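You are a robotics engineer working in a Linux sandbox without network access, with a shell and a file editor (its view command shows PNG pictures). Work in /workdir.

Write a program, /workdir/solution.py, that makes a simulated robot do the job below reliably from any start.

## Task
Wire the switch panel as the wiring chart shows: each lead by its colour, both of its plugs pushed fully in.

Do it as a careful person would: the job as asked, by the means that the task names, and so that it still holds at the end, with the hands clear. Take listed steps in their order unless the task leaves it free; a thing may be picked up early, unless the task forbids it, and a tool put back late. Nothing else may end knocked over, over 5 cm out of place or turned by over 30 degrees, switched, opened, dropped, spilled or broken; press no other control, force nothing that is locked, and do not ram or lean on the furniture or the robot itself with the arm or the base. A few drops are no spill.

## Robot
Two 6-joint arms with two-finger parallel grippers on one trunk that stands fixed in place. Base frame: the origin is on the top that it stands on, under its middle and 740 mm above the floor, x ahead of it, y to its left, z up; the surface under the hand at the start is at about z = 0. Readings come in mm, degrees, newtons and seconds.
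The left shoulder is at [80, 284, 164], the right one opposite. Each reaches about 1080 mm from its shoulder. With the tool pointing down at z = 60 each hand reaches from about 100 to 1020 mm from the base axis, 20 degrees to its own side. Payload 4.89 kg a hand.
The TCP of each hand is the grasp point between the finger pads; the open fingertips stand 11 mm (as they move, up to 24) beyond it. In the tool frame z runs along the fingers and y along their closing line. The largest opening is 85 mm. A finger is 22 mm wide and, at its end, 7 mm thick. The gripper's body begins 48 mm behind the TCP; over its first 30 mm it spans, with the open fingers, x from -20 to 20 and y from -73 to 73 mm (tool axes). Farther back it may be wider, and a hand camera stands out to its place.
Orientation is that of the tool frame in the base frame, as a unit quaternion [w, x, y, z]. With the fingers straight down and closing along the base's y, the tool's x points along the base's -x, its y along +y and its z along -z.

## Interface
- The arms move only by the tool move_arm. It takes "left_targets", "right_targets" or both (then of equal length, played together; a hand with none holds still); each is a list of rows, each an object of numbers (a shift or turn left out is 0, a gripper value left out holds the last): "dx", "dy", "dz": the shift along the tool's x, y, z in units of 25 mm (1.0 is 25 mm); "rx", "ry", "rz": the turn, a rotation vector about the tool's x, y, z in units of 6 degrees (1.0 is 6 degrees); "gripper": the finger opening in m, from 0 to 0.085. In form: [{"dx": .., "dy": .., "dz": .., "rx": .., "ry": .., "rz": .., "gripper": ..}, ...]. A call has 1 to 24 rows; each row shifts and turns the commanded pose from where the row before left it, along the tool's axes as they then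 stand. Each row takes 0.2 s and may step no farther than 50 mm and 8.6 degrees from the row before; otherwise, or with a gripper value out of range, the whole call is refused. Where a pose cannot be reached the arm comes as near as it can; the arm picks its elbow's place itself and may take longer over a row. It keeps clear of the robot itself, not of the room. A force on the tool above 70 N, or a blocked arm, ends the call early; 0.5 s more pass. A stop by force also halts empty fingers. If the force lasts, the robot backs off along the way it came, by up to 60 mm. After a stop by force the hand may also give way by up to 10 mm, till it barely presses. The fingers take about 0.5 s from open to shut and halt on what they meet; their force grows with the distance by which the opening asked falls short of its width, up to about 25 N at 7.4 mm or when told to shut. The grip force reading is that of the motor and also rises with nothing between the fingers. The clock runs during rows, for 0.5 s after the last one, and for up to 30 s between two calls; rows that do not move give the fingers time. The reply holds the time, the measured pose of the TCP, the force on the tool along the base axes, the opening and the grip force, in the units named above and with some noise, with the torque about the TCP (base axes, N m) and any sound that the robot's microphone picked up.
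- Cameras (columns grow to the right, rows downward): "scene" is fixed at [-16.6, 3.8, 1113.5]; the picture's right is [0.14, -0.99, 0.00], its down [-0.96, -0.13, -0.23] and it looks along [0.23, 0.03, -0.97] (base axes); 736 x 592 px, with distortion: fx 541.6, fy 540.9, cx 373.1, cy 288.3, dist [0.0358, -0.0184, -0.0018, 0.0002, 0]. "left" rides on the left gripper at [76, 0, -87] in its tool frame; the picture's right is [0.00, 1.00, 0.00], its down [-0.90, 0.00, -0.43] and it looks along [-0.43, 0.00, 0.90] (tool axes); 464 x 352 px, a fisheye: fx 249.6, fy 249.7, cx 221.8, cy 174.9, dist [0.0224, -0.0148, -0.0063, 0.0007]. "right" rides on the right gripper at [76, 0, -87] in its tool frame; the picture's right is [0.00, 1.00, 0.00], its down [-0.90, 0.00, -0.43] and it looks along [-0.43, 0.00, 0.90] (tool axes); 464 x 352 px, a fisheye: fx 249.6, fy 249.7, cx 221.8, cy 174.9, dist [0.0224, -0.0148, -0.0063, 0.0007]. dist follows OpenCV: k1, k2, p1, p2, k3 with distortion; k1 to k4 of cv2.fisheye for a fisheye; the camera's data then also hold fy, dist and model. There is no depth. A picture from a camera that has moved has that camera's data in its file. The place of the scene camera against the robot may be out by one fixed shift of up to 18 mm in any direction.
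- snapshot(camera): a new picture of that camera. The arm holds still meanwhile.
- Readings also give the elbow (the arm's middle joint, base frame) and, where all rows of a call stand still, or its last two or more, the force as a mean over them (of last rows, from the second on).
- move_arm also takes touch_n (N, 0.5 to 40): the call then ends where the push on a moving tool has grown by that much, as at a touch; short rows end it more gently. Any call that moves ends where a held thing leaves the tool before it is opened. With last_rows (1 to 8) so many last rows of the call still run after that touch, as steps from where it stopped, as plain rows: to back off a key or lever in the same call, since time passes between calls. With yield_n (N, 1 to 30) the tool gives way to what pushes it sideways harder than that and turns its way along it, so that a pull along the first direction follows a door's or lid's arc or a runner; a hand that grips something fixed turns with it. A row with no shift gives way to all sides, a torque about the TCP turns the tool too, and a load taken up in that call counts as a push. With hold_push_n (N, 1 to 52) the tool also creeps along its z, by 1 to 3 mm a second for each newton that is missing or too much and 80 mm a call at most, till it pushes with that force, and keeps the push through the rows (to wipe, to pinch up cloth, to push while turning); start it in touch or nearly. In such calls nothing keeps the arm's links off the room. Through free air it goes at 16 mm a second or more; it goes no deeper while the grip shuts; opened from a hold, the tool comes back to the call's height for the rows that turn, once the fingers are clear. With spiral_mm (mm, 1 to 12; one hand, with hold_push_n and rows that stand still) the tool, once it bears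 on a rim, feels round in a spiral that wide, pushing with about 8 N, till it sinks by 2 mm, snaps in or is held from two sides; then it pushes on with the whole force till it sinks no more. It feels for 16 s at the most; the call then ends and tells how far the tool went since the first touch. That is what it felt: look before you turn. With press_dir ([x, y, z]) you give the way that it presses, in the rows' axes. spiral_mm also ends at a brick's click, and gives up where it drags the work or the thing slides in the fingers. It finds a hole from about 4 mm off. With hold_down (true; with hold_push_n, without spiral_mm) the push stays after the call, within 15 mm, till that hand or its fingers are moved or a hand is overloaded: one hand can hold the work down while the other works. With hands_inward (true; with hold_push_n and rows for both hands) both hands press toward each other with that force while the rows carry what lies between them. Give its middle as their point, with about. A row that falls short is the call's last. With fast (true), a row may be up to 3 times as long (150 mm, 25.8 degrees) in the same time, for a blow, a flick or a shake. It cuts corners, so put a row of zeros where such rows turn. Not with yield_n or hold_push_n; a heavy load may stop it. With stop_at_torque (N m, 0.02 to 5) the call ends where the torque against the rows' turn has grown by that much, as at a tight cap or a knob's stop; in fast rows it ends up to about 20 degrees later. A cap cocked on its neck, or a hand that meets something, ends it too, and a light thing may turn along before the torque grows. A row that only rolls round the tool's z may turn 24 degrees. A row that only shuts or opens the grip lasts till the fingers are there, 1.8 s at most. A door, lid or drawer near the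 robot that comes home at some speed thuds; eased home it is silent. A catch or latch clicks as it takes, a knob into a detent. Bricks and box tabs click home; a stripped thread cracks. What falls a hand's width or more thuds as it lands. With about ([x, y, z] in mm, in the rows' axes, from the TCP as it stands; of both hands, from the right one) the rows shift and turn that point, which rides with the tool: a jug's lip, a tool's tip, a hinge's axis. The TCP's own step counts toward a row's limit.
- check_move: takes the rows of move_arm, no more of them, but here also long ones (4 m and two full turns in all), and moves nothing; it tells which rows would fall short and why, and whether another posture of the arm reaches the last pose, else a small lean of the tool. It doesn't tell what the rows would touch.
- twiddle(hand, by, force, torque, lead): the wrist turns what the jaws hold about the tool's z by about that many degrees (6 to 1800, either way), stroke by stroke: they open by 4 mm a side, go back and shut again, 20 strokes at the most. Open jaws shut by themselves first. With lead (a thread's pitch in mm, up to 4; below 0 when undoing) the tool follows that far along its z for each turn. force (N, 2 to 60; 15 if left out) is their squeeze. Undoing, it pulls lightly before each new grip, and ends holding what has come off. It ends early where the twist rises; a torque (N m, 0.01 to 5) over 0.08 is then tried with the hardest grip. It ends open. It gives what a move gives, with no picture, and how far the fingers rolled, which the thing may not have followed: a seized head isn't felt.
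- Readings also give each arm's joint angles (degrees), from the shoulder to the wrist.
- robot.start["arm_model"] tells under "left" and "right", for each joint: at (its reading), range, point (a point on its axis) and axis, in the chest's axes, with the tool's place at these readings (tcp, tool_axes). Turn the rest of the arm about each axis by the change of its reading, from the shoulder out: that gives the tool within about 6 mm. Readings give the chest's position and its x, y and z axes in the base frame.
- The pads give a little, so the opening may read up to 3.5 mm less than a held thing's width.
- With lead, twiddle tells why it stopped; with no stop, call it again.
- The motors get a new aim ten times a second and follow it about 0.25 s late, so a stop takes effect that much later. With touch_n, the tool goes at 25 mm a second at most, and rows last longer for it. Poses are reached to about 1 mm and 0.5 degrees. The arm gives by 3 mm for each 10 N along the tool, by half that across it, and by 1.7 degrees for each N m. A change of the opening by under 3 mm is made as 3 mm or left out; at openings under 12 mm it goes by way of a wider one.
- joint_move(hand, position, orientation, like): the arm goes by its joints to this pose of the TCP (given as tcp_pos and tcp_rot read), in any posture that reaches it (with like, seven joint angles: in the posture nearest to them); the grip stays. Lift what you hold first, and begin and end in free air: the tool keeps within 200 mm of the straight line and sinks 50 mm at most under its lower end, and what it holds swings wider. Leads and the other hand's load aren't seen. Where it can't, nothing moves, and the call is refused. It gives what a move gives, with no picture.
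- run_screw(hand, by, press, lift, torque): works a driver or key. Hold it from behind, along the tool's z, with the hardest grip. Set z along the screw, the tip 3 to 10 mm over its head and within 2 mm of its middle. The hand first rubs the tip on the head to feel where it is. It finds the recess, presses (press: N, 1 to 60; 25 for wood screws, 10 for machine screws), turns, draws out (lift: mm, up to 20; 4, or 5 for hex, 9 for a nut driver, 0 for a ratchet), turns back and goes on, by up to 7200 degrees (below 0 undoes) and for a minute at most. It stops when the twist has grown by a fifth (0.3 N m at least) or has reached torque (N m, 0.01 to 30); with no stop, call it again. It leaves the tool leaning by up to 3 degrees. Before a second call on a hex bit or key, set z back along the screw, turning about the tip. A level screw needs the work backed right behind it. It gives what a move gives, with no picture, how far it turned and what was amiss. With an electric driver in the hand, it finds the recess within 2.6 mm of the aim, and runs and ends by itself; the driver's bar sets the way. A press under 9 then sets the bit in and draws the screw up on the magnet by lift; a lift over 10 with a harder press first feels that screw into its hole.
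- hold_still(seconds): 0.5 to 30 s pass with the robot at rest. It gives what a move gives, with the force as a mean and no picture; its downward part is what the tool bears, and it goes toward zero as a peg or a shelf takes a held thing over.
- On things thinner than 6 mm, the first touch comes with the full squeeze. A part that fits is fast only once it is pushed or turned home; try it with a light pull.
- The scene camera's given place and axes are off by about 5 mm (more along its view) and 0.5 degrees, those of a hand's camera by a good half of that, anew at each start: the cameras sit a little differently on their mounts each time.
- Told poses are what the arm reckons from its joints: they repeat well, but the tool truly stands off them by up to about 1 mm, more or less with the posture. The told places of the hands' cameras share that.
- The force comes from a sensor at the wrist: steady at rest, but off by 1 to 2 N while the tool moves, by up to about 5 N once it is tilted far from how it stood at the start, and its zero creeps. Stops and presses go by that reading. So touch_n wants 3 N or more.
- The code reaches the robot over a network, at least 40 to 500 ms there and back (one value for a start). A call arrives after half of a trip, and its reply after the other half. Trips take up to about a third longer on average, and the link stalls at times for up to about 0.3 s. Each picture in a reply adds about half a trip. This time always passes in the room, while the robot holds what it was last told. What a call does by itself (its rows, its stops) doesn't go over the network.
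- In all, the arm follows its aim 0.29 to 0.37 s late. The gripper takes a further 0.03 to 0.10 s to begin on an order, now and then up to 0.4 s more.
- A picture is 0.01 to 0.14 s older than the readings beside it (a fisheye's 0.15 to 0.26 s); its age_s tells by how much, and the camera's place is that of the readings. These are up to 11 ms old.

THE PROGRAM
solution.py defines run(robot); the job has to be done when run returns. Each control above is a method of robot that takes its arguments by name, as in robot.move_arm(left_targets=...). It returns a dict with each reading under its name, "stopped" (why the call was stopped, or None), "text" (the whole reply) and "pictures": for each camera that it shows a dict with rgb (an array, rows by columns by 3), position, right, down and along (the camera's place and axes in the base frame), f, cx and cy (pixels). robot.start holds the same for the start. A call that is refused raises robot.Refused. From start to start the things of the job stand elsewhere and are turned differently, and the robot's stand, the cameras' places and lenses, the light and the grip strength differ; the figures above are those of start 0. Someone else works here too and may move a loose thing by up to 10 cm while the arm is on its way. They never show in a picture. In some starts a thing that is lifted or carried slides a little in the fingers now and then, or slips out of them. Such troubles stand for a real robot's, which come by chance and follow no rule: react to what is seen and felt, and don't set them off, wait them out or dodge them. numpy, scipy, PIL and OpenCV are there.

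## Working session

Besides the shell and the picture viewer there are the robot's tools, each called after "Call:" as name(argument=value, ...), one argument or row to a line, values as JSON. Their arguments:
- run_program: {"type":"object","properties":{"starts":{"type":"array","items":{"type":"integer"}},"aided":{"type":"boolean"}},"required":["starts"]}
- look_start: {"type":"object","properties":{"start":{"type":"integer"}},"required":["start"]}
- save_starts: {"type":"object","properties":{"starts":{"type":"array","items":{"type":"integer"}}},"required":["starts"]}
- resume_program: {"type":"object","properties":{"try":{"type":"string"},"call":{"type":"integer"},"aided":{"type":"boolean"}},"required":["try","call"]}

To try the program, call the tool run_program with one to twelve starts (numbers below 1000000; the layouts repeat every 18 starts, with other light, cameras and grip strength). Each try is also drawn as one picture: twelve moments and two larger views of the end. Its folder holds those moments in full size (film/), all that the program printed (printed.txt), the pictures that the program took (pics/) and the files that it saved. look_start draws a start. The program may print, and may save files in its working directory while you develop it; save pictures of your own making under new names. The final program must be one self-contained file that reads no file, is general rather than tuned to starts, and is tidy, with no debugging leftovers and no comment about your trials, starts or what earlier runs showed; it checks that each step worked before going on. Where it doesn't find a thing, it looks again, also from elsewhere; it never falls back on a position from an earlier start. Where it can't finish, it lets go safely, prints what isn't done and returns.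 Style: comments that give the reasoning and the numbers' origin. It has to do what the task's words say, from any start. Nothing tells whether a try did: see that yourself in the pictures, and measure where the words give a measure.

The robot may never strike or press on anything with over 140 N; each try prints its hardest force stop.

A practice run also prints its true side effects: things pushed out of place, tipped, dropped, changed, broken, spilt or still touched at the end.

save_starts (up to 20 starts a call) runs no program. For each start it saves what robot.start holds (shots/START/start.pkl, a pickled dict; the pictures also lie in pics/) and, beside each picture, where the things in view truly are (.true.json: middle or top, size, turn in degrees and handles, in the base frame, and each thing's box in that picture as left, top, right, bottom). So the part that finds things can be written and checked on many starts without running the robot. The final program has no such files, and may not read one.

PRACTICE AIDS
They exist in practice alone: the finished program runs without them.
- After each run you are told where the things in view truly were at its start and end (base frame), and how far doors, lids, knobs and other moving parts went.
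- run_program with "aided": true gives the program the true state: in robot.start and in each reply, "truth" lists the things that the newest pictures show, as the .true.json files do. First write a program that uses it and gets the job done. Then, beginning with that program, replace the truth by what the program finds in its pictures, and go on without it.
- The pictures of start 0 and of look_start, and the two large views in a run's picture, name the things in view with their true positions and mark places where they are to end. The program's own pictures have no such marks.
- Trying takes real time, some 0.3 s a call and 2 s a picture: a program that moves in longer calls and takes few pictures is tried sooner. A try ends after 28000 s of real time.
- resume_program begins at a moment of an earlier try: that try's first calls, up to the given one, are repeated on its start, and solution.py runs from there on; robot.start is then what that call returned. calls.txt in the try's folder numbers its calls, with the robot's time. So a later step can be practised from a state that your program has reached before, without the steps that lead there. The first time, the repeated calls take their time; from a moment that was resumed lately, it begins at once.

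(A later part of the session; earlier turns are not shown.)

```bash
cd /workdir && cat src/e_plug.py
```

```text
# ----------------------------------------- finding the chart and the plugs

def tint(rgb):
    """A colour without its brightness: red less green, and green less blue."""
    rgb = np.asarray(rgb, np.float32)
    return (rgb[..., :2] - rgb[..., 1:]) / (rgb.max(-1, keepdims=True) + 15)


# Tints sampled from hand-camera pictures, from shade to overexposure.
TINTS = {
    "brown": [(0.31, 0.15), (0.38, 0.18), (0.45, 0.22)],
    "red": [(0.50, 0.05), (0.62, 0.04), (0.75, 0.04)],
    "orange": [(0.53, 0.30), (0.42, 0.27), (0.39, 0.36), (0.26, 0.33), (0.14, 0.32), (0.04, 0.33)],
    "yellow": [(0.20, 0.62), (0.08, 0.75), (0.12, 0.50), (0.00, 0.62), (0.00, 0.45), (-0.01, 0.30)],
    "blue": [(-0.17, -0.33), (-0.20, -0.45), (-0.28, -0.36), (-0.26, -0.52), (-0.30, -0.22)],
    "purple": [(0.22, -0.30), (0.36, -0.42), (0.34, -0.56), (0.45, -0.53)],
}
# Grey parts, the bench from shade to overexposure, and the circuit board.
DULL_TINTS = [(0, 0), (0.13, 0.18), (0.07, 0.11), (0.01, 0.13), (-0.5, 0.3)]
# Brown has the hue of orange, and orange burns out to yellow. What tells them apart
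# is a lying plug's red, green and blue as shares of those of the bench beside it.
SHARES = {
    "brown": (0.89, 0.55, 0.41), "red": (1.35, 0.44, 0.46), "orange": (1.55, 1.0, 0.55),
    "yellow": (1.5, 1.45, 0.52), "blue": (0.35, 0.78, 1.72), "purple": (0.94, 0.55, 1.47),
}


def nearest(tints, samples):
    return np.linalg.norm(tints[..., None, :] - np.asarray(samples, np.float32), axis=-1).min(-1)


def likeness(rgb, colour):
    """From 0 to 1: how much each pixel has this lead's colour."""
    tints = tint(rgb)
    own, dull = nearest(tints, TINTS[colour]), nearest(tints, DULL_TINTS)
    return np.clip(2 * dull / (dull + own) - 0.5, 0, 1) * np.clip(2 - own / 0.12, 0, 1)


# The colour squares of the chart's legend, in the chart's frame.
LEGEND = {"brown": (0, 191, 71), "red": (0, 191, 47), "blue": (0, 191, 23),
          "orange": (0, -13, 71), "yellow": (0, -13, 47), "purple": (0, -13, 23)}


def find_chart(views, panel):
    """The chart's pose, by the colour squares of its legend, or None."""
    feet = panel.out(grid(np.arange(60.0, 320, 4), np.arange(-240.0, 240, 4), 0))
    maps = [{c: cv2.GaussianBlur(likeness(view.rgb, c), (0, 0), 2) for c in LEGEND} for view in views]
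    best, chart = 3.0, None     # more than one column of three has to fit
    for yaw in np.arange(-30.0, 31, 1.5):
        axes = panel.R @ turn([0, 0, yaw]) @ CHART_LEAN
        score = sum(np.max([view.sample(feet + axes @ square, m[c]) for view, m in zip(views, maps)], 0)
                    for c, square in LEGEND.items())
        if score.max() > best:
            best, chart = score.max(), Pose(feet.reshape(-1, 3)[score.argmax()], axes)
    return chart


# Where along a lying plug the fingers (22 mm wide) may come down; at 40 they are past its pin.
LANDINGS = (0, 12, 25, 40, -25, -40)
Sighting = namedtuple("Sighting", "pose score misfits crowding")


def plug_axes(axis):
    """A plug's frame: z toward the pin, y level."""
    side = unit(np.cross(UP, axis) + (0, 1e-6, 0))
    return np.column_stack([np.cross(side, axis), side, axis])


def colour_misfits(plug, bench):
    """How badly each lead's colour explains a plug's, allowing for gloss, shade and burnt-out channels."""
    gains = np.exp(np.linspace(-0.6, 0.4, 41))[:, None]
    misfits = {}
    for colour, share in SHARES.items():
        red, green, blue = np.log((np.minimum(gains * share * bench, 254) + 30) / (plug + 30)).T
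        # Hue is far surer than brightness, so the ratio of red to green counts most.
        errors = [2.5 * (red - green), 0.6 * (blue - green), green, 0.5 * np.log(gains[:, 0])]
        misfits[colour] = float(np.linalg.norm(errors, axis=0).min())
    return misfits


def lying_plugs(view, panel, chart):
    """All plugs that one picture shows lying on the bench."""
    pitch, level = 1.5, PLUG_WIDTH / 2
    places = grid(np.arange(-60, 700, pitch), np.arange(-650, 650, pitch), level)
    top = view.sample(places)
    sight = places - view.pose.p
    eye, ends = chart.into(view.pose.p), chart.into(places)
    crossing = eye + (ends - eye) * (eye[0] / (eye[0] - ends[..., :1] + 1e-9))
    on_chart = (ends[..., 0] > 0) & (abs(crossing[..., 1]) < CHART_BOX[1][1])
    on_panel = box_distance(panel.into(places)[..., :2], PANEL_LOW, PANEL_HIGH) < 0
    usable = view.shows(places) & (unit(sight)[..., 2] < -0.6) & ~on_chart & ~on_panel
    if usable.sum() < 500:
        return []
    tints = tint(top)
    bench = np.median(tints[usable & (top[..., 1] >= np.median(top[usable][:, 1]))], 0)
    dull = [bench, bench / 2, (0, 0)]
    vivid = cv2.GaussianBlur(nearest(tints, dull), (0, 0), 1.0)
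    # A body stays vivid over 7 mm across; a cord does not.
    thick = cv2.GaussianBlur(cv2.erode(vivid, cv2.getStructuringElement(cv2.MORPH_ELLIPSE, (5, 5))), (0, 0), 2.0)
    peaks = usable & (thick > 0.07) & (thick == cv2.dilate(thick, np.ones((9, 9))))

    along, across = np.arange(-44.0, 31), np.arange(-16.0, 17)
    a, c = along[8:-8, None], abs(across[None, 4:-4])
    half_width = np.interp(a, (-23, -13, -12, 12, 13), (2, 3.8, 6.8, 6.8, -1))
    outline = cv2.GaussianBlur(np.clip(half_width - c + 0.5, 0, 1).astype(np.float32), (0, 0), 1.0)
    frames = [plug_axes(heading(yaw)) for yaw in range(0, 360, 6)]
    patches = np.array([along[:, None, None] * f[:, 2] + across[None, :, None] * f[:, 1] for f in frames])
    found = []
    for place in places[peaks][np.argsort(-thick[peaks])[:30]]:
        colours = view.sample(place + patches)
        own = np.median(tint(colours[0, 41:48, 13:20]).reshape(-1, 2), 0) - bench
        offsets = tint(colours) - bench
        share = offsets @ own / (own @ own)
        aside = np.linalg.norm(offsets - share[..., None] * own, axis=-1)
        member = (np.clip(share, 0, 1) * np.clip(2 - aside / 0.15, 0, 1)).astype(np.float32)
        scores = np.array([cv2.matchTemplate(m, outline, cv2.TM_CCOEFF_NORMED) for m in member])
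        k, i, j = np.unravel_index(scores.argmax(), scores.shape)
        pose = Pose(place + frames[k] @ (0, j - 4, i - 8), frames[k])
        body = np.median(colours[k, i + 28:i + 45, j + 9:j + 16].reshape(-1, 3), 0)
        around = colours.reshape(-1, 3)[::7]
        beside = np.median(around[np.argsort(nearest(tint(around), [bench]))[:len(around) // 2]], 0)
        # Whatever else is vivid where the fingers come down would be trodden on or pinched along.
        lengthwise, sideways = np.arange(-52.0, 53), np.arange(-21.0, 22)
        zone = tint(view.sample(pose.out(grid(lengthwise, sideways, 0)[..., ::-1])))
        foreign = (nearest(zone, dull) > 0.17) & ((unit(zone - bench) @ unit(own) < 0.8) | (abs(sideways) > 10))
        crowding = {ahead: float(foreign[abs(lengthwise - ahead) <= 12].mean()) for ahead in LANDINGS}
        found.append(Sighting(pose, float(scores.max()), colour_misfits(body, beside + 1), crowding))
    # A plug scores 0.9 when it lies free and 0.7 in a heap; bends of cords reach 0.64.
    return distinct([s for s in found if s.score > 0.66 and min(s.misfits.values()) < 0.6])


def distinct(sightings):
    """Of sightings of the same plug, the best."""
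    kept = []
    for sighting in sorted(sightings, key=lambda s: 0.3 * min(s.misfits.values()) - s.score):
        if all(np.linalg.norm(sighting.pose.p - other.pose.p) > 11 for other in kept):
            kept.append(sighting)
    return kept


# The body with its rounded edges, and the boot with the start of the cord, as corners of convex shapes.
BODY_CORNERS = np.array([np.multiply(signs, size) for signs in itertools.product((1, -1), repeat=3)
                         for size in ((6, 4.9, 10.9), (4.9, 6, 10.9), (4.9, 4.9, 12))])
BOOT_CORNERS = np.array([radius * heading(a) + z * UP for a in range(0, 360, 45)
                         for radius, z in ((3.9, -PLUG_FACE), (2.0, PLUG_BOOT - 3))])


def outline_distance(view, plug, pixels, shapes=(BODY_CORNERS, BOOT_CORNERS)):
    """How many pixels each pixel lies outside the plug's outline."""
    distances = []
    for corners in shapes:
        points = view.project(plug.out(corners))
        hull = points[cv2.convexHull(points.astype(np.float32), returnPoints=False)[:, 0]]
        normals = unit(np.roll(hull, -1, 0) - hull)[:, ::-1] * (1, -1)
        distances.append((pixels @ normals.T - (hull * normals).sum(1)).max(1))
    return np.min(distances, 0)


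SC = []  #DBG
def rough_plug(colour, views, low, high, least_dip, decoys=()):
    """The likeliest place and axis of a plug inside a box, from pictures taken at different places."""
    places = np.stack(np.meshgrid(*[np.arange(a, b + 1, 2.5) for a, b in zip(low, high)], indexing="ij"), -1)
    maps = [likeness(view.rgb, colour) for view in views]
    scores = []
    for view, image in zip(views, maps):
        scale = view.focal[0] / np.linalg.norm(np.add(low, high) / 2 - view.pose.p)
        blob = cv2.GaussianBlur(image, (0, 0), 4.5 * scale) - cv2.GaussianBlur(image, (0, 0), 18 * scale)
        scores.append(view.sample(places, blob))
    score = np.min(scores, 0) + 0.5 * np.mean(scores, 0)
    for decoy in decoys:
        score[np.linalg.norm(places - decoy, axis=-1) < 20] = 0
    SC.append(score.max())  #DBG
    if score.max() < 0.4:    # a plug gives 0.7 to 1, a cord 0.3
        return None
    centre = places.reshape(-1, 3)[score.argmax()]
    # Along the true axis the body, boot and cord are coloured and the pin is not.
    stations = np.array([-30, -25, -20, -15, -10, -5, 5, 10, 17, 21])
    weights = np.array([0.5, 1, 1, 1, 1, 1, 1, 1, -1.5, -1.5])
    axes = np.array([np.cos(dip) * heading(a) - np.sin(dip) * UP for dip in np.radians(np.arange(least_dip, 90, 6))
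                     for a in np.arange(0, 360, 6 / np.cos(dip))])
    points = centre + axes[:, None] * stations[:, None]
    fit = sum(view.sample(points, cv2.GaussianBlur(image, (0, 0), 1.5)) @ weights for view, image in zip(views, maps))
    return Pose(centre, plug_axes(axes[fit.argmax()]))


def plug_pixels(view, plug, colour, learn):
    """The pixels round a plug, how much each is part of it and how sure that is.

    With `learn` a pixel is judged by the colours that lie well inside and outside of the outline near it.
    """
    ends = view.project(plug.out(np.vstack([BODY_CORNERS, BOOT_CORNERS])))
    low = np.maximum(ends.min(0) - 9, 0).astype(int)
    high = np.minimum(ends.max(0) + 9, view.rgb.shape[1::-1]).astype(int)
    if (high - low < 20).any():
        raise Trouble("the plug is out of the picture")
    pixels = np.stack(np.meshgrid(np.arange(low[0], high[0]), np.arange(low[1], high[1])), -1).reshape(-1, 2)
    outside = outline_distance(view, plug, pixels)
    from_body = outline_distance(view, plug, pixels, (BODY_CORNERS,))
    near, far = (np.linalg.norm(pixels - view.project(plug.out(UP * z)), axis=1) for z in (PLUG_BOOT + 2, PLUG_BOOT))
    keep = (outside < 7) & ((near < far) | (from_body < 1))
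    pixels, outside = pixels[keep], outside[keep]
    rgb = view.rgb[pixels[:, 1], pixels[:, 0]].astype(np.float32)
    member = likeness(rgb, colour)
    # Glare burns a face out to white, so white may be either.
    weight = np.interp(rgb.min(1) / np.percentile(view.rgb, 99.9), (0.72, 0.85), (1, 0.25))
    inner, outer = outside < -1.5, outside > 2.5
    if learn and min(inner.sum(), outer.sum()) > 20:
        traits = np.column_stack([tint(rgb), 0.25 * np.log(rgb.max(1) + 15), 0.003 * pixels])
        own, rest = (cKDTree(traits[part]).query(traits, [8])[0][:, 0] for part in (inner, outer))
        member = np.clip(1.8 * rest / (rest + own) - 0.4, 0, 1)
        weight *= np.clip((rest + own) / 0.25, 0, 1)
    return pixels.astype(float), member, weight


def fit_plug(colour, views, plug, rolls=(0,)):
    """Fit a plug's pose to its outlines. Also gives the blank share of each."""
    def moved(x, start):
        return start.then(Pose(x[:3], turn(x[3:6])))

    def misfit(x, start, data):
        pose = moved(x, start)
        # x[6] swells the outline: colour bleeds a little across an edge.
        return np.concatenate([weight * (0.5 - 0.5 * np.tanh((outline_distance(view, pose, pixels) - x[6]) / 1.3) - member)
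                               for view, (pixels, member, weight) in zip(views, data)] + [x[:6] * 0.01, x[6:] * 2])

    for learn, tries in ((False, (0,)), (True, rolls), (True, (0,))):
        data = [plug_pixels(view, plug, colour, learn) for view in views]
        starts = [plug.then(Pose(np.zeros(3), turn([0, 0, roll]))) for roll in tries]
        fits = [least_squares(misfit, np.zeros(7), args=(start, data), loss="soft_l1", f_scale=0.3, max_nfev=25,
                              x_scale=(1, 1, 1, 4, 4, 8, 0.5), ftol=1e-4) for start in starts]
        fit, start = min(zip(fits, starts), key=lambda pair: pair[0].cost)
        plug = moved(fit.x, start)
    return plug, np.array([blank_share(view, plug, colour) for view in views])


def blank_share(view, plug, colour):
    """The share of the plug's outline that surely shows something else."""
    pixels, member, weight = plug_pixels(view, plug, colour, False)
    return float(np.mean((weight * (1 - member) > 0.6)[outline_distance(view, plug, pixels) < 0]))


def standing_out(view, seated, colour):
    """How far a plug stands above its seated pose; infinite if no plug of this colour is seen there."""
    if not view.shows(seated.p, 30):
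        return np.inf
    lifts, lift = np.arange(-4, 12.1, 0.25), 0.0
    for learn in (False, True):
        pixels, member, weight = plug_pixels(view, seated.shifted(UP * lift), colour, learn)
        outside = outline_distance(view, seated, pixels)
        # A plug differs from what is round it by 0.5 to 0.9; the bare cream block by 0.3 at the most.
        if member[outside < 0].mean() - np.median(member[outside > 2.5]) < 0.33:
            return np.inf
        lift = min(lifts, key=lambda z: weight * (member - 0.5) @ np.tanh(outline_distance(view, seated.shifted(UP * z), pixels)))
    return lift
```

```bash
cd /workdir && cat src/c_rig.py src/d_panel.py
```

```text
def box_distance(points, low, high):
    beyond = np.maximum(np.subtract(low, points), np.subtract(points, high))
    return np.linalg.norm(np.maximum(beyond, 0), axis=-1) + np.minimum(beyond.max(-1), 0)


# The chart is a board that leans back; its frame lies at the middle of its foot, z up its face.
CHART_LEAN = turn([0, 28, 0])
CHART_BOX = (0, -212, 0), (170, 212, 302)
PANEL_LOW, PANEL_HIGH = (-122, -158), (62, 158)
PLUG_ROOF = 66.0     # the boots of seated plugs
CORD_ROOF = 110.0    # plugged cords flop over and stay under this


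class Rig:
    """Moves the hands along checked routes and takes their pictures."""

    def __init__(self, robot):
        self.robot, self.state = robot, robot.start
        self.arms = {h: Arm(self.state["arm_model"][h], self.state["chest position"]) for h in HANDS}
        self.mount = {h: np.zeros(6) for h in HANDS}
        self.panel = self.chart = None
        self.sounds = []

    def pose(self, hand):
        w, x, y, z = self.state[hand + "_tcp_rot"]
        return Pose(np.array(self.state[hand + "_tcp_pos"], float), Rotation.from_quat([x, y, z, w]).as_matrix())

    def poses(self):
        return {hand: self.pose(hand) for hand in HANDS}

    def width(self, hand):
        return self.state[hand + "_gripper_width"]

    def force(self, hand):
        return np.array(self.state[hand + "_ft_force"], float)

    def shift(self, hand, offsets, **options):
        """Lead the commanded pose through these offsets from where it is, a row for each."""
        steps = np.diff(np.vstack([np.zeros(3), offsets]), axis=0) @ self.pose(hand).R
        self.send({hand: [row(Pose(step, np.eye(3))) for step in steps]}, **options)

    def look(self, hand):
        return View(self.robot.snapshot(camera=hand)["pictures"][hand], self.mount[hand])

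    def wait(self, seconds):
        self.state = self.robot.hold_still(seconds=seconds)

    def send(self, rows, **options):
        try:
            self.state = self.robot.move_arm(**{hand + "_targets": r for hand, r in rows.items()}, **options)
        except self.robot.Refused as refusal:
            raise Trouble(f"a move was refused: {refusal}") from None
        self.sounds += [word for line in self.state["text"].splitlines() if line.startswith("heard")
                        for word in ("snap", "pop") if word in line]

    def grip(self, openings):
        self.send({hand: [{"gripper": opening / 1000}] for hand, opening in openings.items()})

    def clearance(self, poses, roof=CORD_ROOF, openings=None):
        """The least room of these arms from themselves, each other, the mast, the chart and the panel."""
        room, bodies = [], []
        for hand, pose in poses.items():
            shape = self.arms[hand].shape(pose, (openings or {}).get(hand, self.width(hand)))
            if shape is None:
                return -1000.0
            root, limbs, own = shape
            bodies.append(np.vstack([root, limbs]))
            centres, radii = limbs[:, :3], limbs[:, 3]
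            room += [own, gap(bodies[-1], MAST_BALLS)]
            if self.chart is not None:
                room.append((box_distance(self.chart.into(centres), *CHART_BOX) - radii).min())
            if self.panel is not None:
                room.append((box_distance(self.panel.into(centres), (*PANEL_LOW, -999), (*PANEL_HIGH, roof)) - radii).min())
        if len(bodies) == 2:
            room.append(gap(*bodies))
        return float(min(room))

    def path(self, start, goals, step, step_turn):
        lines = {h: self.arms[h].line(start[h], goal, step, step_turn) for h, goal in goals.items()}
        count = max(1, int(np.ceil(max(n for _, n in lines.values()))))
        return [{h: at(i / count) for h, (at, _) in lines.items()} for i in range(count + 1)]

    def route_clearance(self, route, roof=CORD_ROOF, hopeless=-np.inf):
        here, room = self.poses(), np.inf
        for goals in route:
            for poses in self.path(here, goals, 25, 10):
                room = min(room, self.clearance({**here, **poses}, roof))
                if room <= hopeless:
                    return room
            here = {**here, **goals}
        return room

    def move(self, goals, step=40.0, step_turn=8.0, rest=0, **options):
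        """Go straight to the goals; `rest` rows at the end let the arm settle for a picture."""
        path = self.path(self.poses(), goals, step, step_turn)
        rows = {h: [row(b[h].seen_from(a[h])) for a, b in zip(path, path[1:])] + [{}] * rest for h in goals}
        for first in range(0, len(path) - 1 + rest, 24):
            self.send({h: r[first:first + 24] for h, r in rows.items()}, **options)
            if self.state["stopped"]:
                raise Trouble(self.state["stopped"])
            for hand, aim in path[min(first + 24, len(path) - 1)].items():
                miss = self.pose(hand).seen_from(aim)
                if np.linalg.norm(miss.p) > 8 or np.linalg.norm(turn_vector(miss.R)) > 4:
                    raise Trouble(f"the {hand} hand fell short")

    def feel(self, goals, force):
        """Go slowly, and stop at a touch. Says whether the way was free."""
        try:
            self.move(goals, step=5, step_turn=3, touch_n=force)
        except Trouble:
            if "force" not in (self.state["stopped"] or ""):
                raise
        return not self.state["stopped"]

    def routes(self, goals):
        """Ways to the goals, the plainest first: straight, raised, by the front, and one hand after the other."""
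        here = self.poses()

        def raised(poses, height):
            return {h: poses[h].shifted(UP * max(0.0, height - poses[h].p[2])) for h in goals}

        yield [goals]
        for height in (150, 260, 340):
            yield [raised(here, height), raised(goals, height), goals]
        for inward in (120, 0):
            places = {h: self.arms[h].base * (1, 1, 0) + (330, -SIDE[h] * inward, max(340, here[h].p[2])) for h in goals}
            hubs = [{h: Pose(places[h], poses[h].R) for h in goals} for poses in (here, goals)]
            square = [{h: Pose(places[h], tool_axes(180)) for h in goals}]
            for middle in (square, hubs):
                yield [raised(here, 150), *middle, raised(goals, 150), goals]
                yield [*middle, goals]

    def best_route(self, goals, roof=CORD_ROOF):
        """The first route that is about as clear as its ends, else the clearest, and its clearance."""
        here = self.poses()
        enough = min(12.0, self.clearance(here, roof) - 1, self.clearance({**here, **goals}, roof) - 1)
        routes = self.routes(goals)
        if len(goals) == 2:
            alone = {h: list(self.routes({h: goals[h]})) for h in HANDS}
            routes = itertools.chain(routes, (a + b for h in HANDS for a in alone[h] for b in alone[OTHER[h]]))
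        best, most = None, -np.inf
        for route in routes:
            room = self.route_clearance(route, roof, most)
            if room > most:
                best, most = route, room
            if room >= enough:
                break
        return best, most

    def travel(self, goals, roof=CORD_ROOF, **options):
        route, room = self.best_route(goals, roof)
        if room < min(0.0, self.clearance(self.poses(), roof) - 1):
            raise Trouble("no clear way for the arm")
        for leg in route[:-1]:
            if any(np.linalg.norm(leg[h].out(CAMERA) - self.pose(h).out(CAMERA)) > 3 for h in leg):
                self.move(leg, **{**options, "rest": 0})
        self.move(route[-1], **options)

    def parking(self, hand):
        return Pose(self.arms[hand].base + (340, 0, 190), tool_axes(180))


def row(step):
    return {key: float(value) for key, value in
            zip(("dx", "dy", "dz", "rx", "ry", "rz"), np.r_[step.p / 25, turn_vector(step.R) / 6])}


# ------------------------------------------------------- finding the panel

def ring_match(view, points, pitch):
    """How much each place of a level grid looks like a socket: a brass ring of 11 mm round a dark hole."""
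    patch = view.sample(points)
    brass = np.ascontiguousarray(patch[..., 0] - 0.8 * patch[..., 2])
    half = int(round(6.5 / pitch))
    offsets = np.arange(-half, half + 1) * pitch
    radius = np.hypot(offsets[:, None], offsets[None, :])
    ring = (np.tanh((radius - 2.7) / 0.9) - np.tanh((radius - 5.3) / 0.9)).astype(np.float32)
    return np.pad(cv2.matchTemplate(brass, ring, cv2.TM_CCOEFF_NORMED), half)


def find_panel(view):
    """The panel's pose by the pattern of its twelve sockets, or None."""
    xs, ys = np.arange(0.0, 620), np.arange(-400.0, 400)
    match = ring_match(view, grid(xs, ys, SOCKET_TOP), 1.0)
    match = cv2.GaussianBlur(cv2.dilate(np.maximum(match, 0), np.ones((3, 3))), (0, 0), 0.7)
    padded = np.pad(match, 130)
    best, panel = 0.45, None    # the true pattern scores 0.6 or more on average, chance about 0.35
    for yaw in np.arange(-40.0, 41):
        axes = turn([0, 0, yaw])
        shifts = np.rint(SOCKET_POINTS @ axes.T).astype(int) + 130
        score = sum(padded[i:i + len(xs), j:j + len(ys)] for i, j, _ in shifts) / len(shifts)
        i, j = np.unravel_index(score.argmax(), score.shape)
        if score[i, j] > best:
            best, panel = score[i, j], Pose(np.array([xs[i], ys[j], 0.0]), axes)
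    return panel


def sight_sockets(view, panel, reach):
    """The sockets seen within `reach` of where they should be: their numbers and pixels."""
    numbers, pixels = [], []
    pitch = 0.25
    offsets = np.arange(-reach - 6.5, reach + 6.6, pitch)
    for number, point in enumerate(panel.out(SOCKET_POINTS)):
        if not view.shows(point, 12):
            continue
        match = ring_match(view, point + grid(offsets, offsets, 0), pitch)
        i, j = np.unravel_index(match.argmax(), match.shape)
        if match[i, j] > 0.62 and max(abs(offsets[i]), abs(offsets[j])) < reach - pitch:
            place = offsets[[i, j]] + pitch * np.array([vertex(*match[i - 1:i + 2, j]), vertex(*match[i, j - 1:j + 2])])
            numbers.append(number)
            pixels.append(view.project(point + np.r_[place, 0]))
    return np.array(numbers, int), np.array(pixels).reshape(-1, 2)


def vertex(before, peak, after):
    return 0.5 * (before - after) / (before - 2 * peak + after - 1e-9)


def calibrate(views, panel):
    """Fit the panel's pose and both cameras' mount errors to the sockets in (hand, view) pairs."""
    def unpack(x):
        mounts = {"left": x[3:9], "right": x[9:15]}
        for hand, view in views:
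            view.remount(mounts[hand])
        return Pose(np.r_[x[:2], 0], turn([0, 0, x[2]])), mounts

    def misfit(x, sights):
        sockets = unpack(x)[0].out(SOCKET_POINTS)
        errors = [(view.project(sockets[n]) - pixels).ravel() / 0.3 for (_, view), (n, pixels) in zip(views, sights)]
        # The mounts are off by some 2.5 mm and 0.3 degrees.
        return np.concatenate(errors + [x[3:] / np.tile(np.repeat([2.5, 0.3], 3), 2)])

    x = np.r_[panel.p[:2], azimuth_of(panel.R[:, 0]), np.zeros(12)]
    for reach in (10, 3):
        panel = unpack(x)[0]
        sights = [sight_sockets(view, panel, reach) for _, view in views]
        if any(sum(len(n) for (h, _), (n, _) in zip(views, sights) if h == hand) < 12 for hand in HANDS):
            raise Trouble("too few sockets seen")
        x = least_squares(misfit, x, args=(sights,), loss="soft_l1").x
    return unpack(x)
```

```bash
cd /workdir && sed -n 1,380p src/f_job.py
```

```text
# ------------------------------------------------------------------ the job

# A plug as it is held for plugging in, in the tool frame: 30 degrees off the fingers, so that
# the cord passes the palm, and so far out that the fingertips end 5.5 mm above the socket and
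# cannot pin another cord (4 mm) down.
GRASP = Pose(np.array([4.5, 0.0, 19.7]), turn([0, 30, 0]))
# An opening that passes a plug with 5 mm a side and spares its neighbours.
AJAR = 22.0
# The side to which a hand leans: away from the other hand, or out from the panel.
OWN_SIDE = {"left": 90.0, "right": 270.0}
OUTWARD = {"MAINS": 90.0, "SWITCH": 180.0, "CUT-OUT": 180.0, "MOTOR": 270.0, "BOARD": 0.0}
# The inner sockets go first, while no loop lies over them.
ORDER = ("red", "orange", "blue", "purple", "brown", "yellow")
# A picture puts a plug that is home up to 3.5 mm too high.
SEEN_HOME = 4.0
# A lying plug that scores more is surely one; a doubled cord can reach 0.81.
PLAIN = 0.83
# Ways to hold a hand for looking down, as (azimuth, pitch), the best first.
STANCES = [(azimuth, pitch) for azimuth in (180, 130, 230, 80, 280) for pitch in (10, 25, 40)]


def hanging_offset(axis):
    """Where a lead's free plug hangs from the held one, whose pin points along `axis` (measured)."""
    rise = np.degrees(np.arcsin(-axis[2]))
    return (heading(azimuth_of(-axis)) * np.interp(rise, (-30, 0, 50, 70), (31, 55, 51, 45))
            - UP * np.interp(rise, (-30, 0, 50, 70), (277, 257, 224, 210)))


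def leaning(azimuth, angle):
    """The turn that leans an upright hand toward `azimuth`."""
    return turn(angle * heading(azimuth + 90))


def between_pads(plug):
    """A plug's pose in the tool frame once the closing fingers have centred and squared it."""
    return Pose(plug.p * (1, 0, 1), turn([0, np.degrees(np.arctan2(plug.R[0, 2], plug.R[2, 2])), 0]))


def drawn_back(pose, distance):
    return pose.shifted(-distance * pose.R[:, 2])


def grasp_from_above(sighting, ahead, flip, pitch, lean):
    """The tool pose for a lying plug: as deep as the bench allows, or a cord that lies under the fingers."""
    plug = sighting.pose
    axes = tool_axes(azimuth_of(plug.R[:, 2]) + flip, pitch) @ turn([lean, 0, 0])
    corner = 8 * abs(axes[2, 0]) + 12 * abs(axes[2, 1])      # how far a slanted fingertip reaches lower
    depth = 1.2 if sighting.crowding[0] > 0.02 else 2.8
    return placing(FINGERTIP, plug.p + ahead * heading(azimuth_of(plug.R[:, 2])) + (corner - depth) * UP, axes)


class Wirer:
    def __init__(self, robot):
        self.rig = Rig(robot)
        self.lying = {colour: [] for colour in ORDER}   # the leads still to wire, and their plugs as last seen
        self.held = {}          # for each hand its plug, in the tool frame
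        self.widths = {}        # and the opening with which it holds it
        self.ready = set()      # the hands that hold theirs fit for plugging in
        self.station = None     # where the free plug of the lead in hand hangs
        self.blocked = []       # the spots where a pick of the lead in hand came to nothing
        self.missed = False     # whether the last catch failed
        self.fell = None        # the place under the hand that last lost a lead
        self.plugged = {}       # for each wired socket, the hand and the pose that wired it
        self.doubtful = set()   # the wired sockets whose plug may not be home
        self.failures = 0       # with the lead in hand, slips not counted
        self.random = np.random.default_rng(0)

    def whim(self):
        """Noise on the merit of a choice, so that a plan that failed is not repeated just so."""
        return self.random.uniform(0, 4 * self.failures)

    # -- looking

    def vantage(self, hand, point, distance, stances=STANCES):
        """A picture of the point from the first stance that the arm has room for."""
        rig = self.rig
        for azimuth, pitch in stances:
            goals = {hand: aiming(point, distance, tool_axes(azimuth, pitch)), OTHER[hand]: rig.parking(OTHER[hand])}
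            if rig.clearance(goals) > 10 and rig.best_route(goals)[1] > min(0, rig.clearance(rig.poses()) - 1):
                with reported("on the way to a picture"):
                    rig.travel(goals, rest=3)
                    return [(hand, rig.look(hand))]
                break
        return []

    def look_at(self, point, stances=STANCES):
        hand = "left" if point[1] > 0 else "right"
        return self.vantage(hand, point, 280, stances) or self.vantage(OTHER[hand], point, 280, stances)

    def survey(self):
        """Find the panel and the chart, and calibrate both hand cameras on the sockets."""
        rig = self.rig
        rig.move({h: pose.shifted(UP * max(0, 340 - pose.p[2])) for h, pose in rig.poses().items()})
        views = []
        for hand, x, y in (("right", 330, 0), ("left", 330, 0), ("right", 260, -100), ("left", 260, 100)):
            for _, view in self.vantage(hand, (x, y, 0), 420, [(180, 0), (180, 10)]):
                views.append((hand, view))
                rig.panel = rig.panel or find_panel(view)
            rig.chart = rig.panel and find_chart([view for _, view in views], rig.panel)
            if rig.chart:
                break
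        else:
            raise Trouble("the panel and its chart were not found")
        for hand in ("right", "left"):
            # Views from different sides part the mount's error from the panel's place.
            for swing, pitch, distance in ((60, 10, 230), (0, -15, 230), (-90, -15, 260)):
                stances = [(180 + SIDE[hand] * swing, p) for p in (pitch, 0, 10)]
                views += self.vantage(hand, rig.panel.out((-35, 0, SOCKET_TOP)), distance, stances)
        rig.panel, rig.mount = calibrate(views, rig.panel)
        keep('cal', (tuple(rig.panel), rig.mount, tuple(rig.chart)))  #DBG
        note('calibrated', [h[0] for h, _ in views], rig.panel.p)  #DBG

    def sort_out(self, views):
        """The lying plugs in these pictures, by lead."""
        rig = self.rig
        sightings = distinct([s for _, view in views for s in lying_plugs(view, rig.panel, rig.chart)])
        slots = 2 * list(self.lying)

        def cost(sighting, colour):
            away = min([np.linalg.norm(sighting.pose.p - s.pose.p) for s in self.lying[colour]], default=100)
            return sighting.misfits[colour] + 0.15 * min(1, away / 200) + max(0, 0.85 - sighting.score)

        # A lead has two plugs and tends to be where it was: that settles doubtful hues.
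        # The spare columns take what is no plug of a lead still to wire.
        costs = [[cost(s, colour) for colour in slots] + [0.55] * len(sightings) for s in sightings]
        found = {colour: [] for colour in self.lying}
        for i, j in zip(*linear_sum_assignment(costs)) if sightings else ():
            if j < len(slots):
                found[slots[j]].append(sightings[i])
        return found

    def search(self, wanted):
        """Look over the bench, farther and farther, until a plug of each wanted lead is plainly seen."""
        x, y, _ = self.rig.panel.p
        views = []
        for places in ([(x + 40, 260, y), (170, 200, 0)], [(70, 150, 0), (x - 40, 400, 0), (x + 120, 330, 0)],
                       [(x + 90, 90, y), (x - 150, 60, y), (x - 40, 220, y), (x + 60, 480, y)]):
            for hand in HANDS:
                for ahead, aside, middle in places:
                    views += self.vantage(hand, (ahead, middle + SIDE[hand] * aside, 0), 330)
            found = self.sort_out(views)
            if all(any(s.score > PLAIN for s in found[colour]) for colour in wanted):
                break
        self.lying = found
        note('search', [c[:3] + ''.join(' %.2f/%.2f/%.2f' % (s.score, s.misfits[c], s.crowding[0]) for s in v) for c, v in found.items()])  #DBG

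    def sight_fallen(self, colour, place):
        """A plug that lies askew or on the panel, fitted to pictures from three sides."""
        views = [view for azimuth, pitch in ((180, 20), (110, -20), (250, -20))
                 for _, view in self.look_at(place, [(azimuth + a, pitch * p) for p in (1, 0.4, -1) for a in (0, 30, -30)])]
        decoys = [*self.rig.panel.out(DECOYS), *map(self.seat, self.plugged), *self.blocked]
        plug = len(views) > 1 and rough_plug(colour, views, place + (-130, -130, 5), place + (130, 130, 65), -24, decoys)
        if plug:
            plug, blanks = fit_plug(colour, views, plug, (0, 45))
            note('fallen', plug.p, plug.R[:, 2], blanks, truth(self.rig, colour, plug))  #DBG
            if blanks.mean() < 0.3 and np.linalg.norm(decoys - plug.p, axis=1).min() > 13:
                return [Sighting(plug.shifted(UP * max(0, PLUG_WIDTH / 2 - plug.p[2])), 0.85, {}, dict.fromkeys(LANDINGS, 0.025))]
        return []

    def sightings(self, colour):
        """What ever wider looks show of a lead: where it was, that place closely, the bench, the panel."""
        places = [s.pose.p for s in self.lying[colour]] if self.fell is None else [self.fell]
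        if places:
            yield self.sort_out(self.look_at(np.mean(places, 0)))[colour]
            yield self.sight_fallen(colour, places[0] * (1, 1, 0))
        self.search([colour])
        yield self.lying[colour]
        for place in self.rig.panel.out([(-30, 80, 0), (-30, -80, 0)]):
            yield self.sight_fallen(colour, place)

    def locate(self, colour):
        """Look afresh for the lead's plugs. The more has gone wrong, the surer a sighting has to be."""
        needed = np.interp(self.failures + (self.fell is not None), (0, 1, 3, 4), (0, PLAIN, PLAIN, 1))
        seen = []
        for more in self.sightings(colour):
            seen = seen + more
            if any(sighting.score > needed for sighting in seen):
                break
        self.lying[colour] = seen
        if not seen:
            raise Trouble("not found")

    # -- what the hands hold

    def take(self, hand, plug):
        self.held[hand] = between_pads(plug.seen_from(self.rig.pose(hand)))
        self.widths[hand] = self.rig.width(hand)

    def release(self, hands, opening):
        self.rig.grip({hand: opening for hand in hands})
        self.held = {hand: plug for hand, plug in self.held.items() if hand not in hands}
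        self.ready -= set(hands)

    def slipping(self):
        """The hands whose fingers have closed farther: they hold nothing now, or only the cord."""
        return [hand for hand in self.held if self.rig.width(hand) < self.widths[hand] - 1.5]

    def check_hold(self):
        if self.slipping():
            raise Trouble("a plug slipped out of the fingers")

    def take_stock(self):
        """Feel what the hands still hold after a setback. Says whether something had slipped."""
        self.rig.wait(1)
        hands = self.slipping()
        for hand in hands:
            self.ready.discard(hand)
            self.widths[hand] = self.rig.width(hand)
            # A cord reads 2 mm. It is only kept if no other hand holds the lead, or it might be pulled taut.
            if self.widths[hand] < (1.5 if len(self.held) == 1 else PLUG_WIDTH - 2):
                self.fell = self.rig.pose(hand).p * (1, 1, 0)
                self.release([hand], AJAR)
        return bool(hands)

    # -- taking a lead up

    def plan_pick(self, colour):
        """The hand, the plug and the way to grasp it with the most room."""
        rig, options = self.rig, []
        # Only if need be do the fingers feel their way down on the panel or close beside it.
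        for roof in (PLUG_ROOF, -20):
            for sighting, hand, ahead, *style in itertools.product(self.lying[colour], HANDS, LANDINGS, (0, 180),
                                                                   (0, 20, -20, 35, -35), (0, 15, -15)):
                if ahead and sighting.crowding[0] < 0.02 and not self.failures:
                    continue
                landing, grasp = (grasp_from_above(sighting, at, *style) for at in (ahead, 0))
                room = min(rig.clearance({hand: pose, OTHER[hand]: rig.parking(OTHER[hand])}, roof, {hand: AJAR})
                           for pose in (landing.shifted(70 * UP), landing, grasp))
                merit = (min(room, 20) - np.abs(style) @ (0.03, 0.3, 0.9) - 300 * sighting.crowding[ahead] - 0.4 * abs(ahead)
                         + 100 * min(0, sighting.score - 0.85) + 0.02 * SIDE[hand] * sighting.pose.p[1]
                         - 30 * sum(np.linalg.norm(landing.out(FINGERTIP) - spot) < 10 for spot in self.blocked))
                if room > 2 and np.linalg.norm((rig.panel.into(landing.out(FINGERTIP)) - ROCKER) * (1, 1, 2)) > 24:
                    options.append((merit + self.whim(), hand, sighting, ahead, style, roof))
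            if options:
                note('pick', colour, [(o[0], o[1], o[2].pose.p, *o[3:]) for o in [max(options, key=lambda o: o[0])]], [(s.score, s.crowding[0]) for s in self.lying[colour]])  #DBG
                return max(options, key=lambda option: option[0])[1:]
        raise Trouble("no room to pick it up")

    def pick(self, colour):
        """Take one of the lead's plugs as it lies."""
        rig = self.rig
        self.locate(colour)
        hand, sighting, ahead, style, roof = self.plan_pick(colour)
        rig.grip({hand: AJAR})
        hover = grasp_from_above(sighting, ahead, *style).shifted(UP * 70)
        rig.travel({hand: hover, OTHER[hand]: rig.parking(OTHER[hand])}, roof, rest=3)
        # Someone may have moved the lead while the arm was on its way.
        view, plug = rig.look(hand), sighting.pose
        seen = [s for s in self.sort_out([(hand, view)])[colour]
                if np.linalg.norm(s.pose.p - plug.p) < 8 and s.pose.R[:, 2] @ plug.R[:, 2] > 0.95]
        if not seen and blank_share(view, plug, colour) > 0.35:
            self.blocked.append(plug.p)
            raise Trouble("no plug lies where one was seen")
        if seen:
            sighting = sighting._replace(pose=Pose(seen[0].pose.p, plug.R))
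        landing, grasp = (grasp_from_above(sighting, at, *style) for at in (ahead, np.clip(ahead, -2, 6)))
        rig.move({hand: landing.shifted(UP * 30)}, step=20 if roof > 0 else 5, touch_n=8)
        if not rig.feel({hand: landing}, 6):
            if rig.pose(hand).p[2] > landing.p[2] + 4:
                self.blocked.append(landing.out(FINGERTIP))
                raise Trouble("something lies under the fingers")
            rig.shift(hand, [1.5 * UP])
        if ahead:       # sliding in along the plug pushes its neighbours aside
            rig.feel({hand: rig.pose(hand).shifted(grasp.p - landing.p)}, 6)
        rig.grip({hand: 0})
        note('  width', rig.width(hand))  #DBG
        if not PLUG_WIDTH - 2 < rig.width(hand) < PLUG_WIDTH + 6:
            rig.grip({hand: AJAR})
            raise Trouble("the fingers missed the plug")
        self.take(hand, sighting.pose)
        self.lying[colour] = []
        rig.move({hand: hover}, step=15)

    def elbow_room(self, points):
        """How far these places on the bench are from the leads that lie there, each 140 mm long behind its plugs."""
        spots = [s.pose.out(-back * UP) for sightings in self.lying.values() for s in sightings for back in (0, 70, 140)]
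        return min([80.0] + [np.linalg.norm((point - spot)[:2]) for point in points for spot in spots])

    def holding(self, plug, station, azimuth):
        """The pose of an upright hand with this plug in it that has the lead's free plug hang at the station."""
        axes = tool_axes(azimuth)
        return placing(plug.p, station - hanging_offset(axes @ plug.R[:, 2]), axes)

    def plan_station(self, hand, tidiness):
        """A place beside the panel where either hand has room to catch a plug that hangs from the other."""
        rig, other, options = self.rig, OTHER[hand], []
        here = rig.pose(hand).p
        # The cord is to leave the fingers toward the other hand, which then has the most room.
        azimuth = OWN_SIDE[hand] + (180 if self.held[hand].R[0, 2] < 0 else 0)
        swings = (0, 35, -35)       # after a failure the next one is preferred, which turns the hanging plug
        for x, y, swing in itertools.product((320, 360, 400, 440, 480), (255, 290, 325, -255, -290, -325), swings):
            station = np.array([x, rig.panel.p[1] + y, 140.0])
            first = self.holding(self.held[hand], station, azimuth + swing)
            second = self.holding(GRASP, station, OWN_SIDE[other])
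            room = min(rig.clearance({h: pose, OTHER[h]: placing(FINGERTIP, station, tool_axes(OWN_SIDE[OTHER[h]] + d, -40))},
                                     PLUG_ROOF) for h, pose in ((hand, first), (other, second)) for d in (-45, 0, 45))
            across_panel = y * (here[1] - rig.panel.p[1]) < 0
            merit = (min(room, 30) + min(room, 10) - 0.04 * np.linalg.norm((station - here)[:2]) - 15 * across_panel
                     + 5 * (swing == swings[self.failures % 3]) + tidiness * self.elbow_room([station]))
            options.append((merit + self.whim(), station, first))
        note('station', max(options, key=lambda option: option[0])[:2])  #DBG
        return max(options, key=lambda option: option[0])[1:]

    def hang(self, hand, tidiness=0.04):
        """Lift the lead clear and let it hang at a station, with the other hand standing by."""
        rig, other = self.rig, OTHER[hand]
        self.station, goal = self.plan_station(hand, tidiness)
        here = rig.pose(hand)
        if goal.p[2] - here.p[2] > 60:
            # As straight up as the arm's own shoulder allows, so that the lead is not dragged.
            rig.travel({other: rig.parking(other)}, PLUG_ROOF)
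            lifts = [here.shifted((goal.p - here.p) * (share, share, 1)) for share in (0, 0.15, 0.3, 0.5, 0.75, 1)]
            rig.travel({hand: max(lifts, key=lambda p: min(8, rig.route_clearance([{hand: p}], 0)))}, 0, step=25)
        stand_by = placing(FINGERTIP, self.station + 70 * (heading(OWN_SIDE[other]) + UP), tool_axes(OWN_SIDE[other], -30))
        rig.travel({hand: goal, other: stand_by}, step=25, step_turn=7)

    def sight_hanging(self, colour, hand):
        """The hanging plug's pose and the pictures that gave it. They only agree once it hangs still."""
        rig, station = self.rig, self.station
        fans = [[aiming(station, 190, tool_axes(OWN_SIDE[hand] + middle + swing, -30), 25) for swing in (-32, 32, 0)]
                for middle in (0, -15, 15, -30, 30)]
        fans.sort(key=lambda fan: -self.whim() - min(15, *(rig.clearance({**rig.poses(), hand: p}) for p in fan)))
        for fan, seconds, reach in zip(fans, (2, 6), ((45, 45, 45), (70, 70, 70))):
            rig.wait(seconds)
            views = []
            for stance in fan:
                self.check_hold()
                rig.travel({hand: stance}, rest=3)
                views.append(rig.look(hand))
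            plug = rough_plug(colour, views, station - reach, station + reach, 24)
            note('catch', hand, plug and (plug.p - station, plug.R[:, 2]))  #DBG
            if plug is not None:
                plug, blanks = fit_plug(colour, views, plug, (0, 30, 60))
                note('  fit', plug.p - station, plug.R[:, 2], azimuth_of(plug.R[:, 1]) % 90, blanks, truth(rig, colour, plug))  #DBG
                if blanks.mean() < 0.27:    # a still plug leaves 0.1, or 0.2 in glare
                    return plug, views
        raise Trouble("no plug was seen to hang still")

    def catch(self, colour, hand):
        """Take the hanging plug by two faces, fit for plugging in."""
        rig = self.rig
        rig.grip({hand: 60})
        plug, views = self.sight_hanging(colour, hand)

        # A cord keeps the bend that it lay in, up to 20 mm deep. If that points at the
        # hand, the hand pushes the plug away; 7 degrees more slant clear it.
        slant = GRASP.R @ turn([0, 7 * self.missed, 0])

        def grasp(plug, back=0.0):
            return placing(GRASP.p + back * UP, plug.p, plug.R @ slant.T)

        def room(plug):
            return rig.route_clearance([{hand: grasp(plug, 40)}, {hand: grasp(plug)}], PLUG_ROOF)

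        def merit(plug):
            bend = plug.out(-35 * UP)       # however the plug is cocked, the cord goes straight up from here
            off_cord = gap(hand_balls(grasp(plug), 40), balls(bend, bend + 200 * UP, 2, 20))
            return min(room(plug), 20) + 2 * min(off_cord, 8) + 20 * plug.R[:, 0] @ heading(OWN_SIDE[hand])

        plug = max((plug.then(Pose(np.zeros(3), turn([0, 0, roll]))) for roll in range(0, 360, 90)),
                   key=lambda plug: (room(plug) >= 3, merit(plug)))
        if room(plug) < 3:
            raise Trouble("no room to catch the plug")
        rig.grip({hand: 40})
        for back in (40, 0):
            rig.move({hand: grasp(plug, back)}, step=15, rest=3)
            views.append(rig.look(hand))
            plug, blanks = fit_plug(colour, views, plug)
            note('  fit', plug.p - self.station, plug.R[:, 2], azimuth_of(plug.R[:, 1]) % 90, blanks, truth(rig, colour, plug))  #DBG
            # The newest outline fits within 0.07 of the others, unless the plug has moved.
            if blanks[-1] > np.median(blanks) + 0.09 or self.slipping():
                break
        else:
            rig.move({hand: grasp(plug)})
            rig.grip({hand: 0})
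            rig.look(hand)  #DBG
            note('  width', rig.width(hand), plug.seen_from(rig.pose(hand)).p, truth(rig, colour, plug))  #DBG
        self.missed = abs(rig.width(hand) - PLUG_WIDTH) > 2
        if self.missed:
            rig.grip({hand: 60})
```

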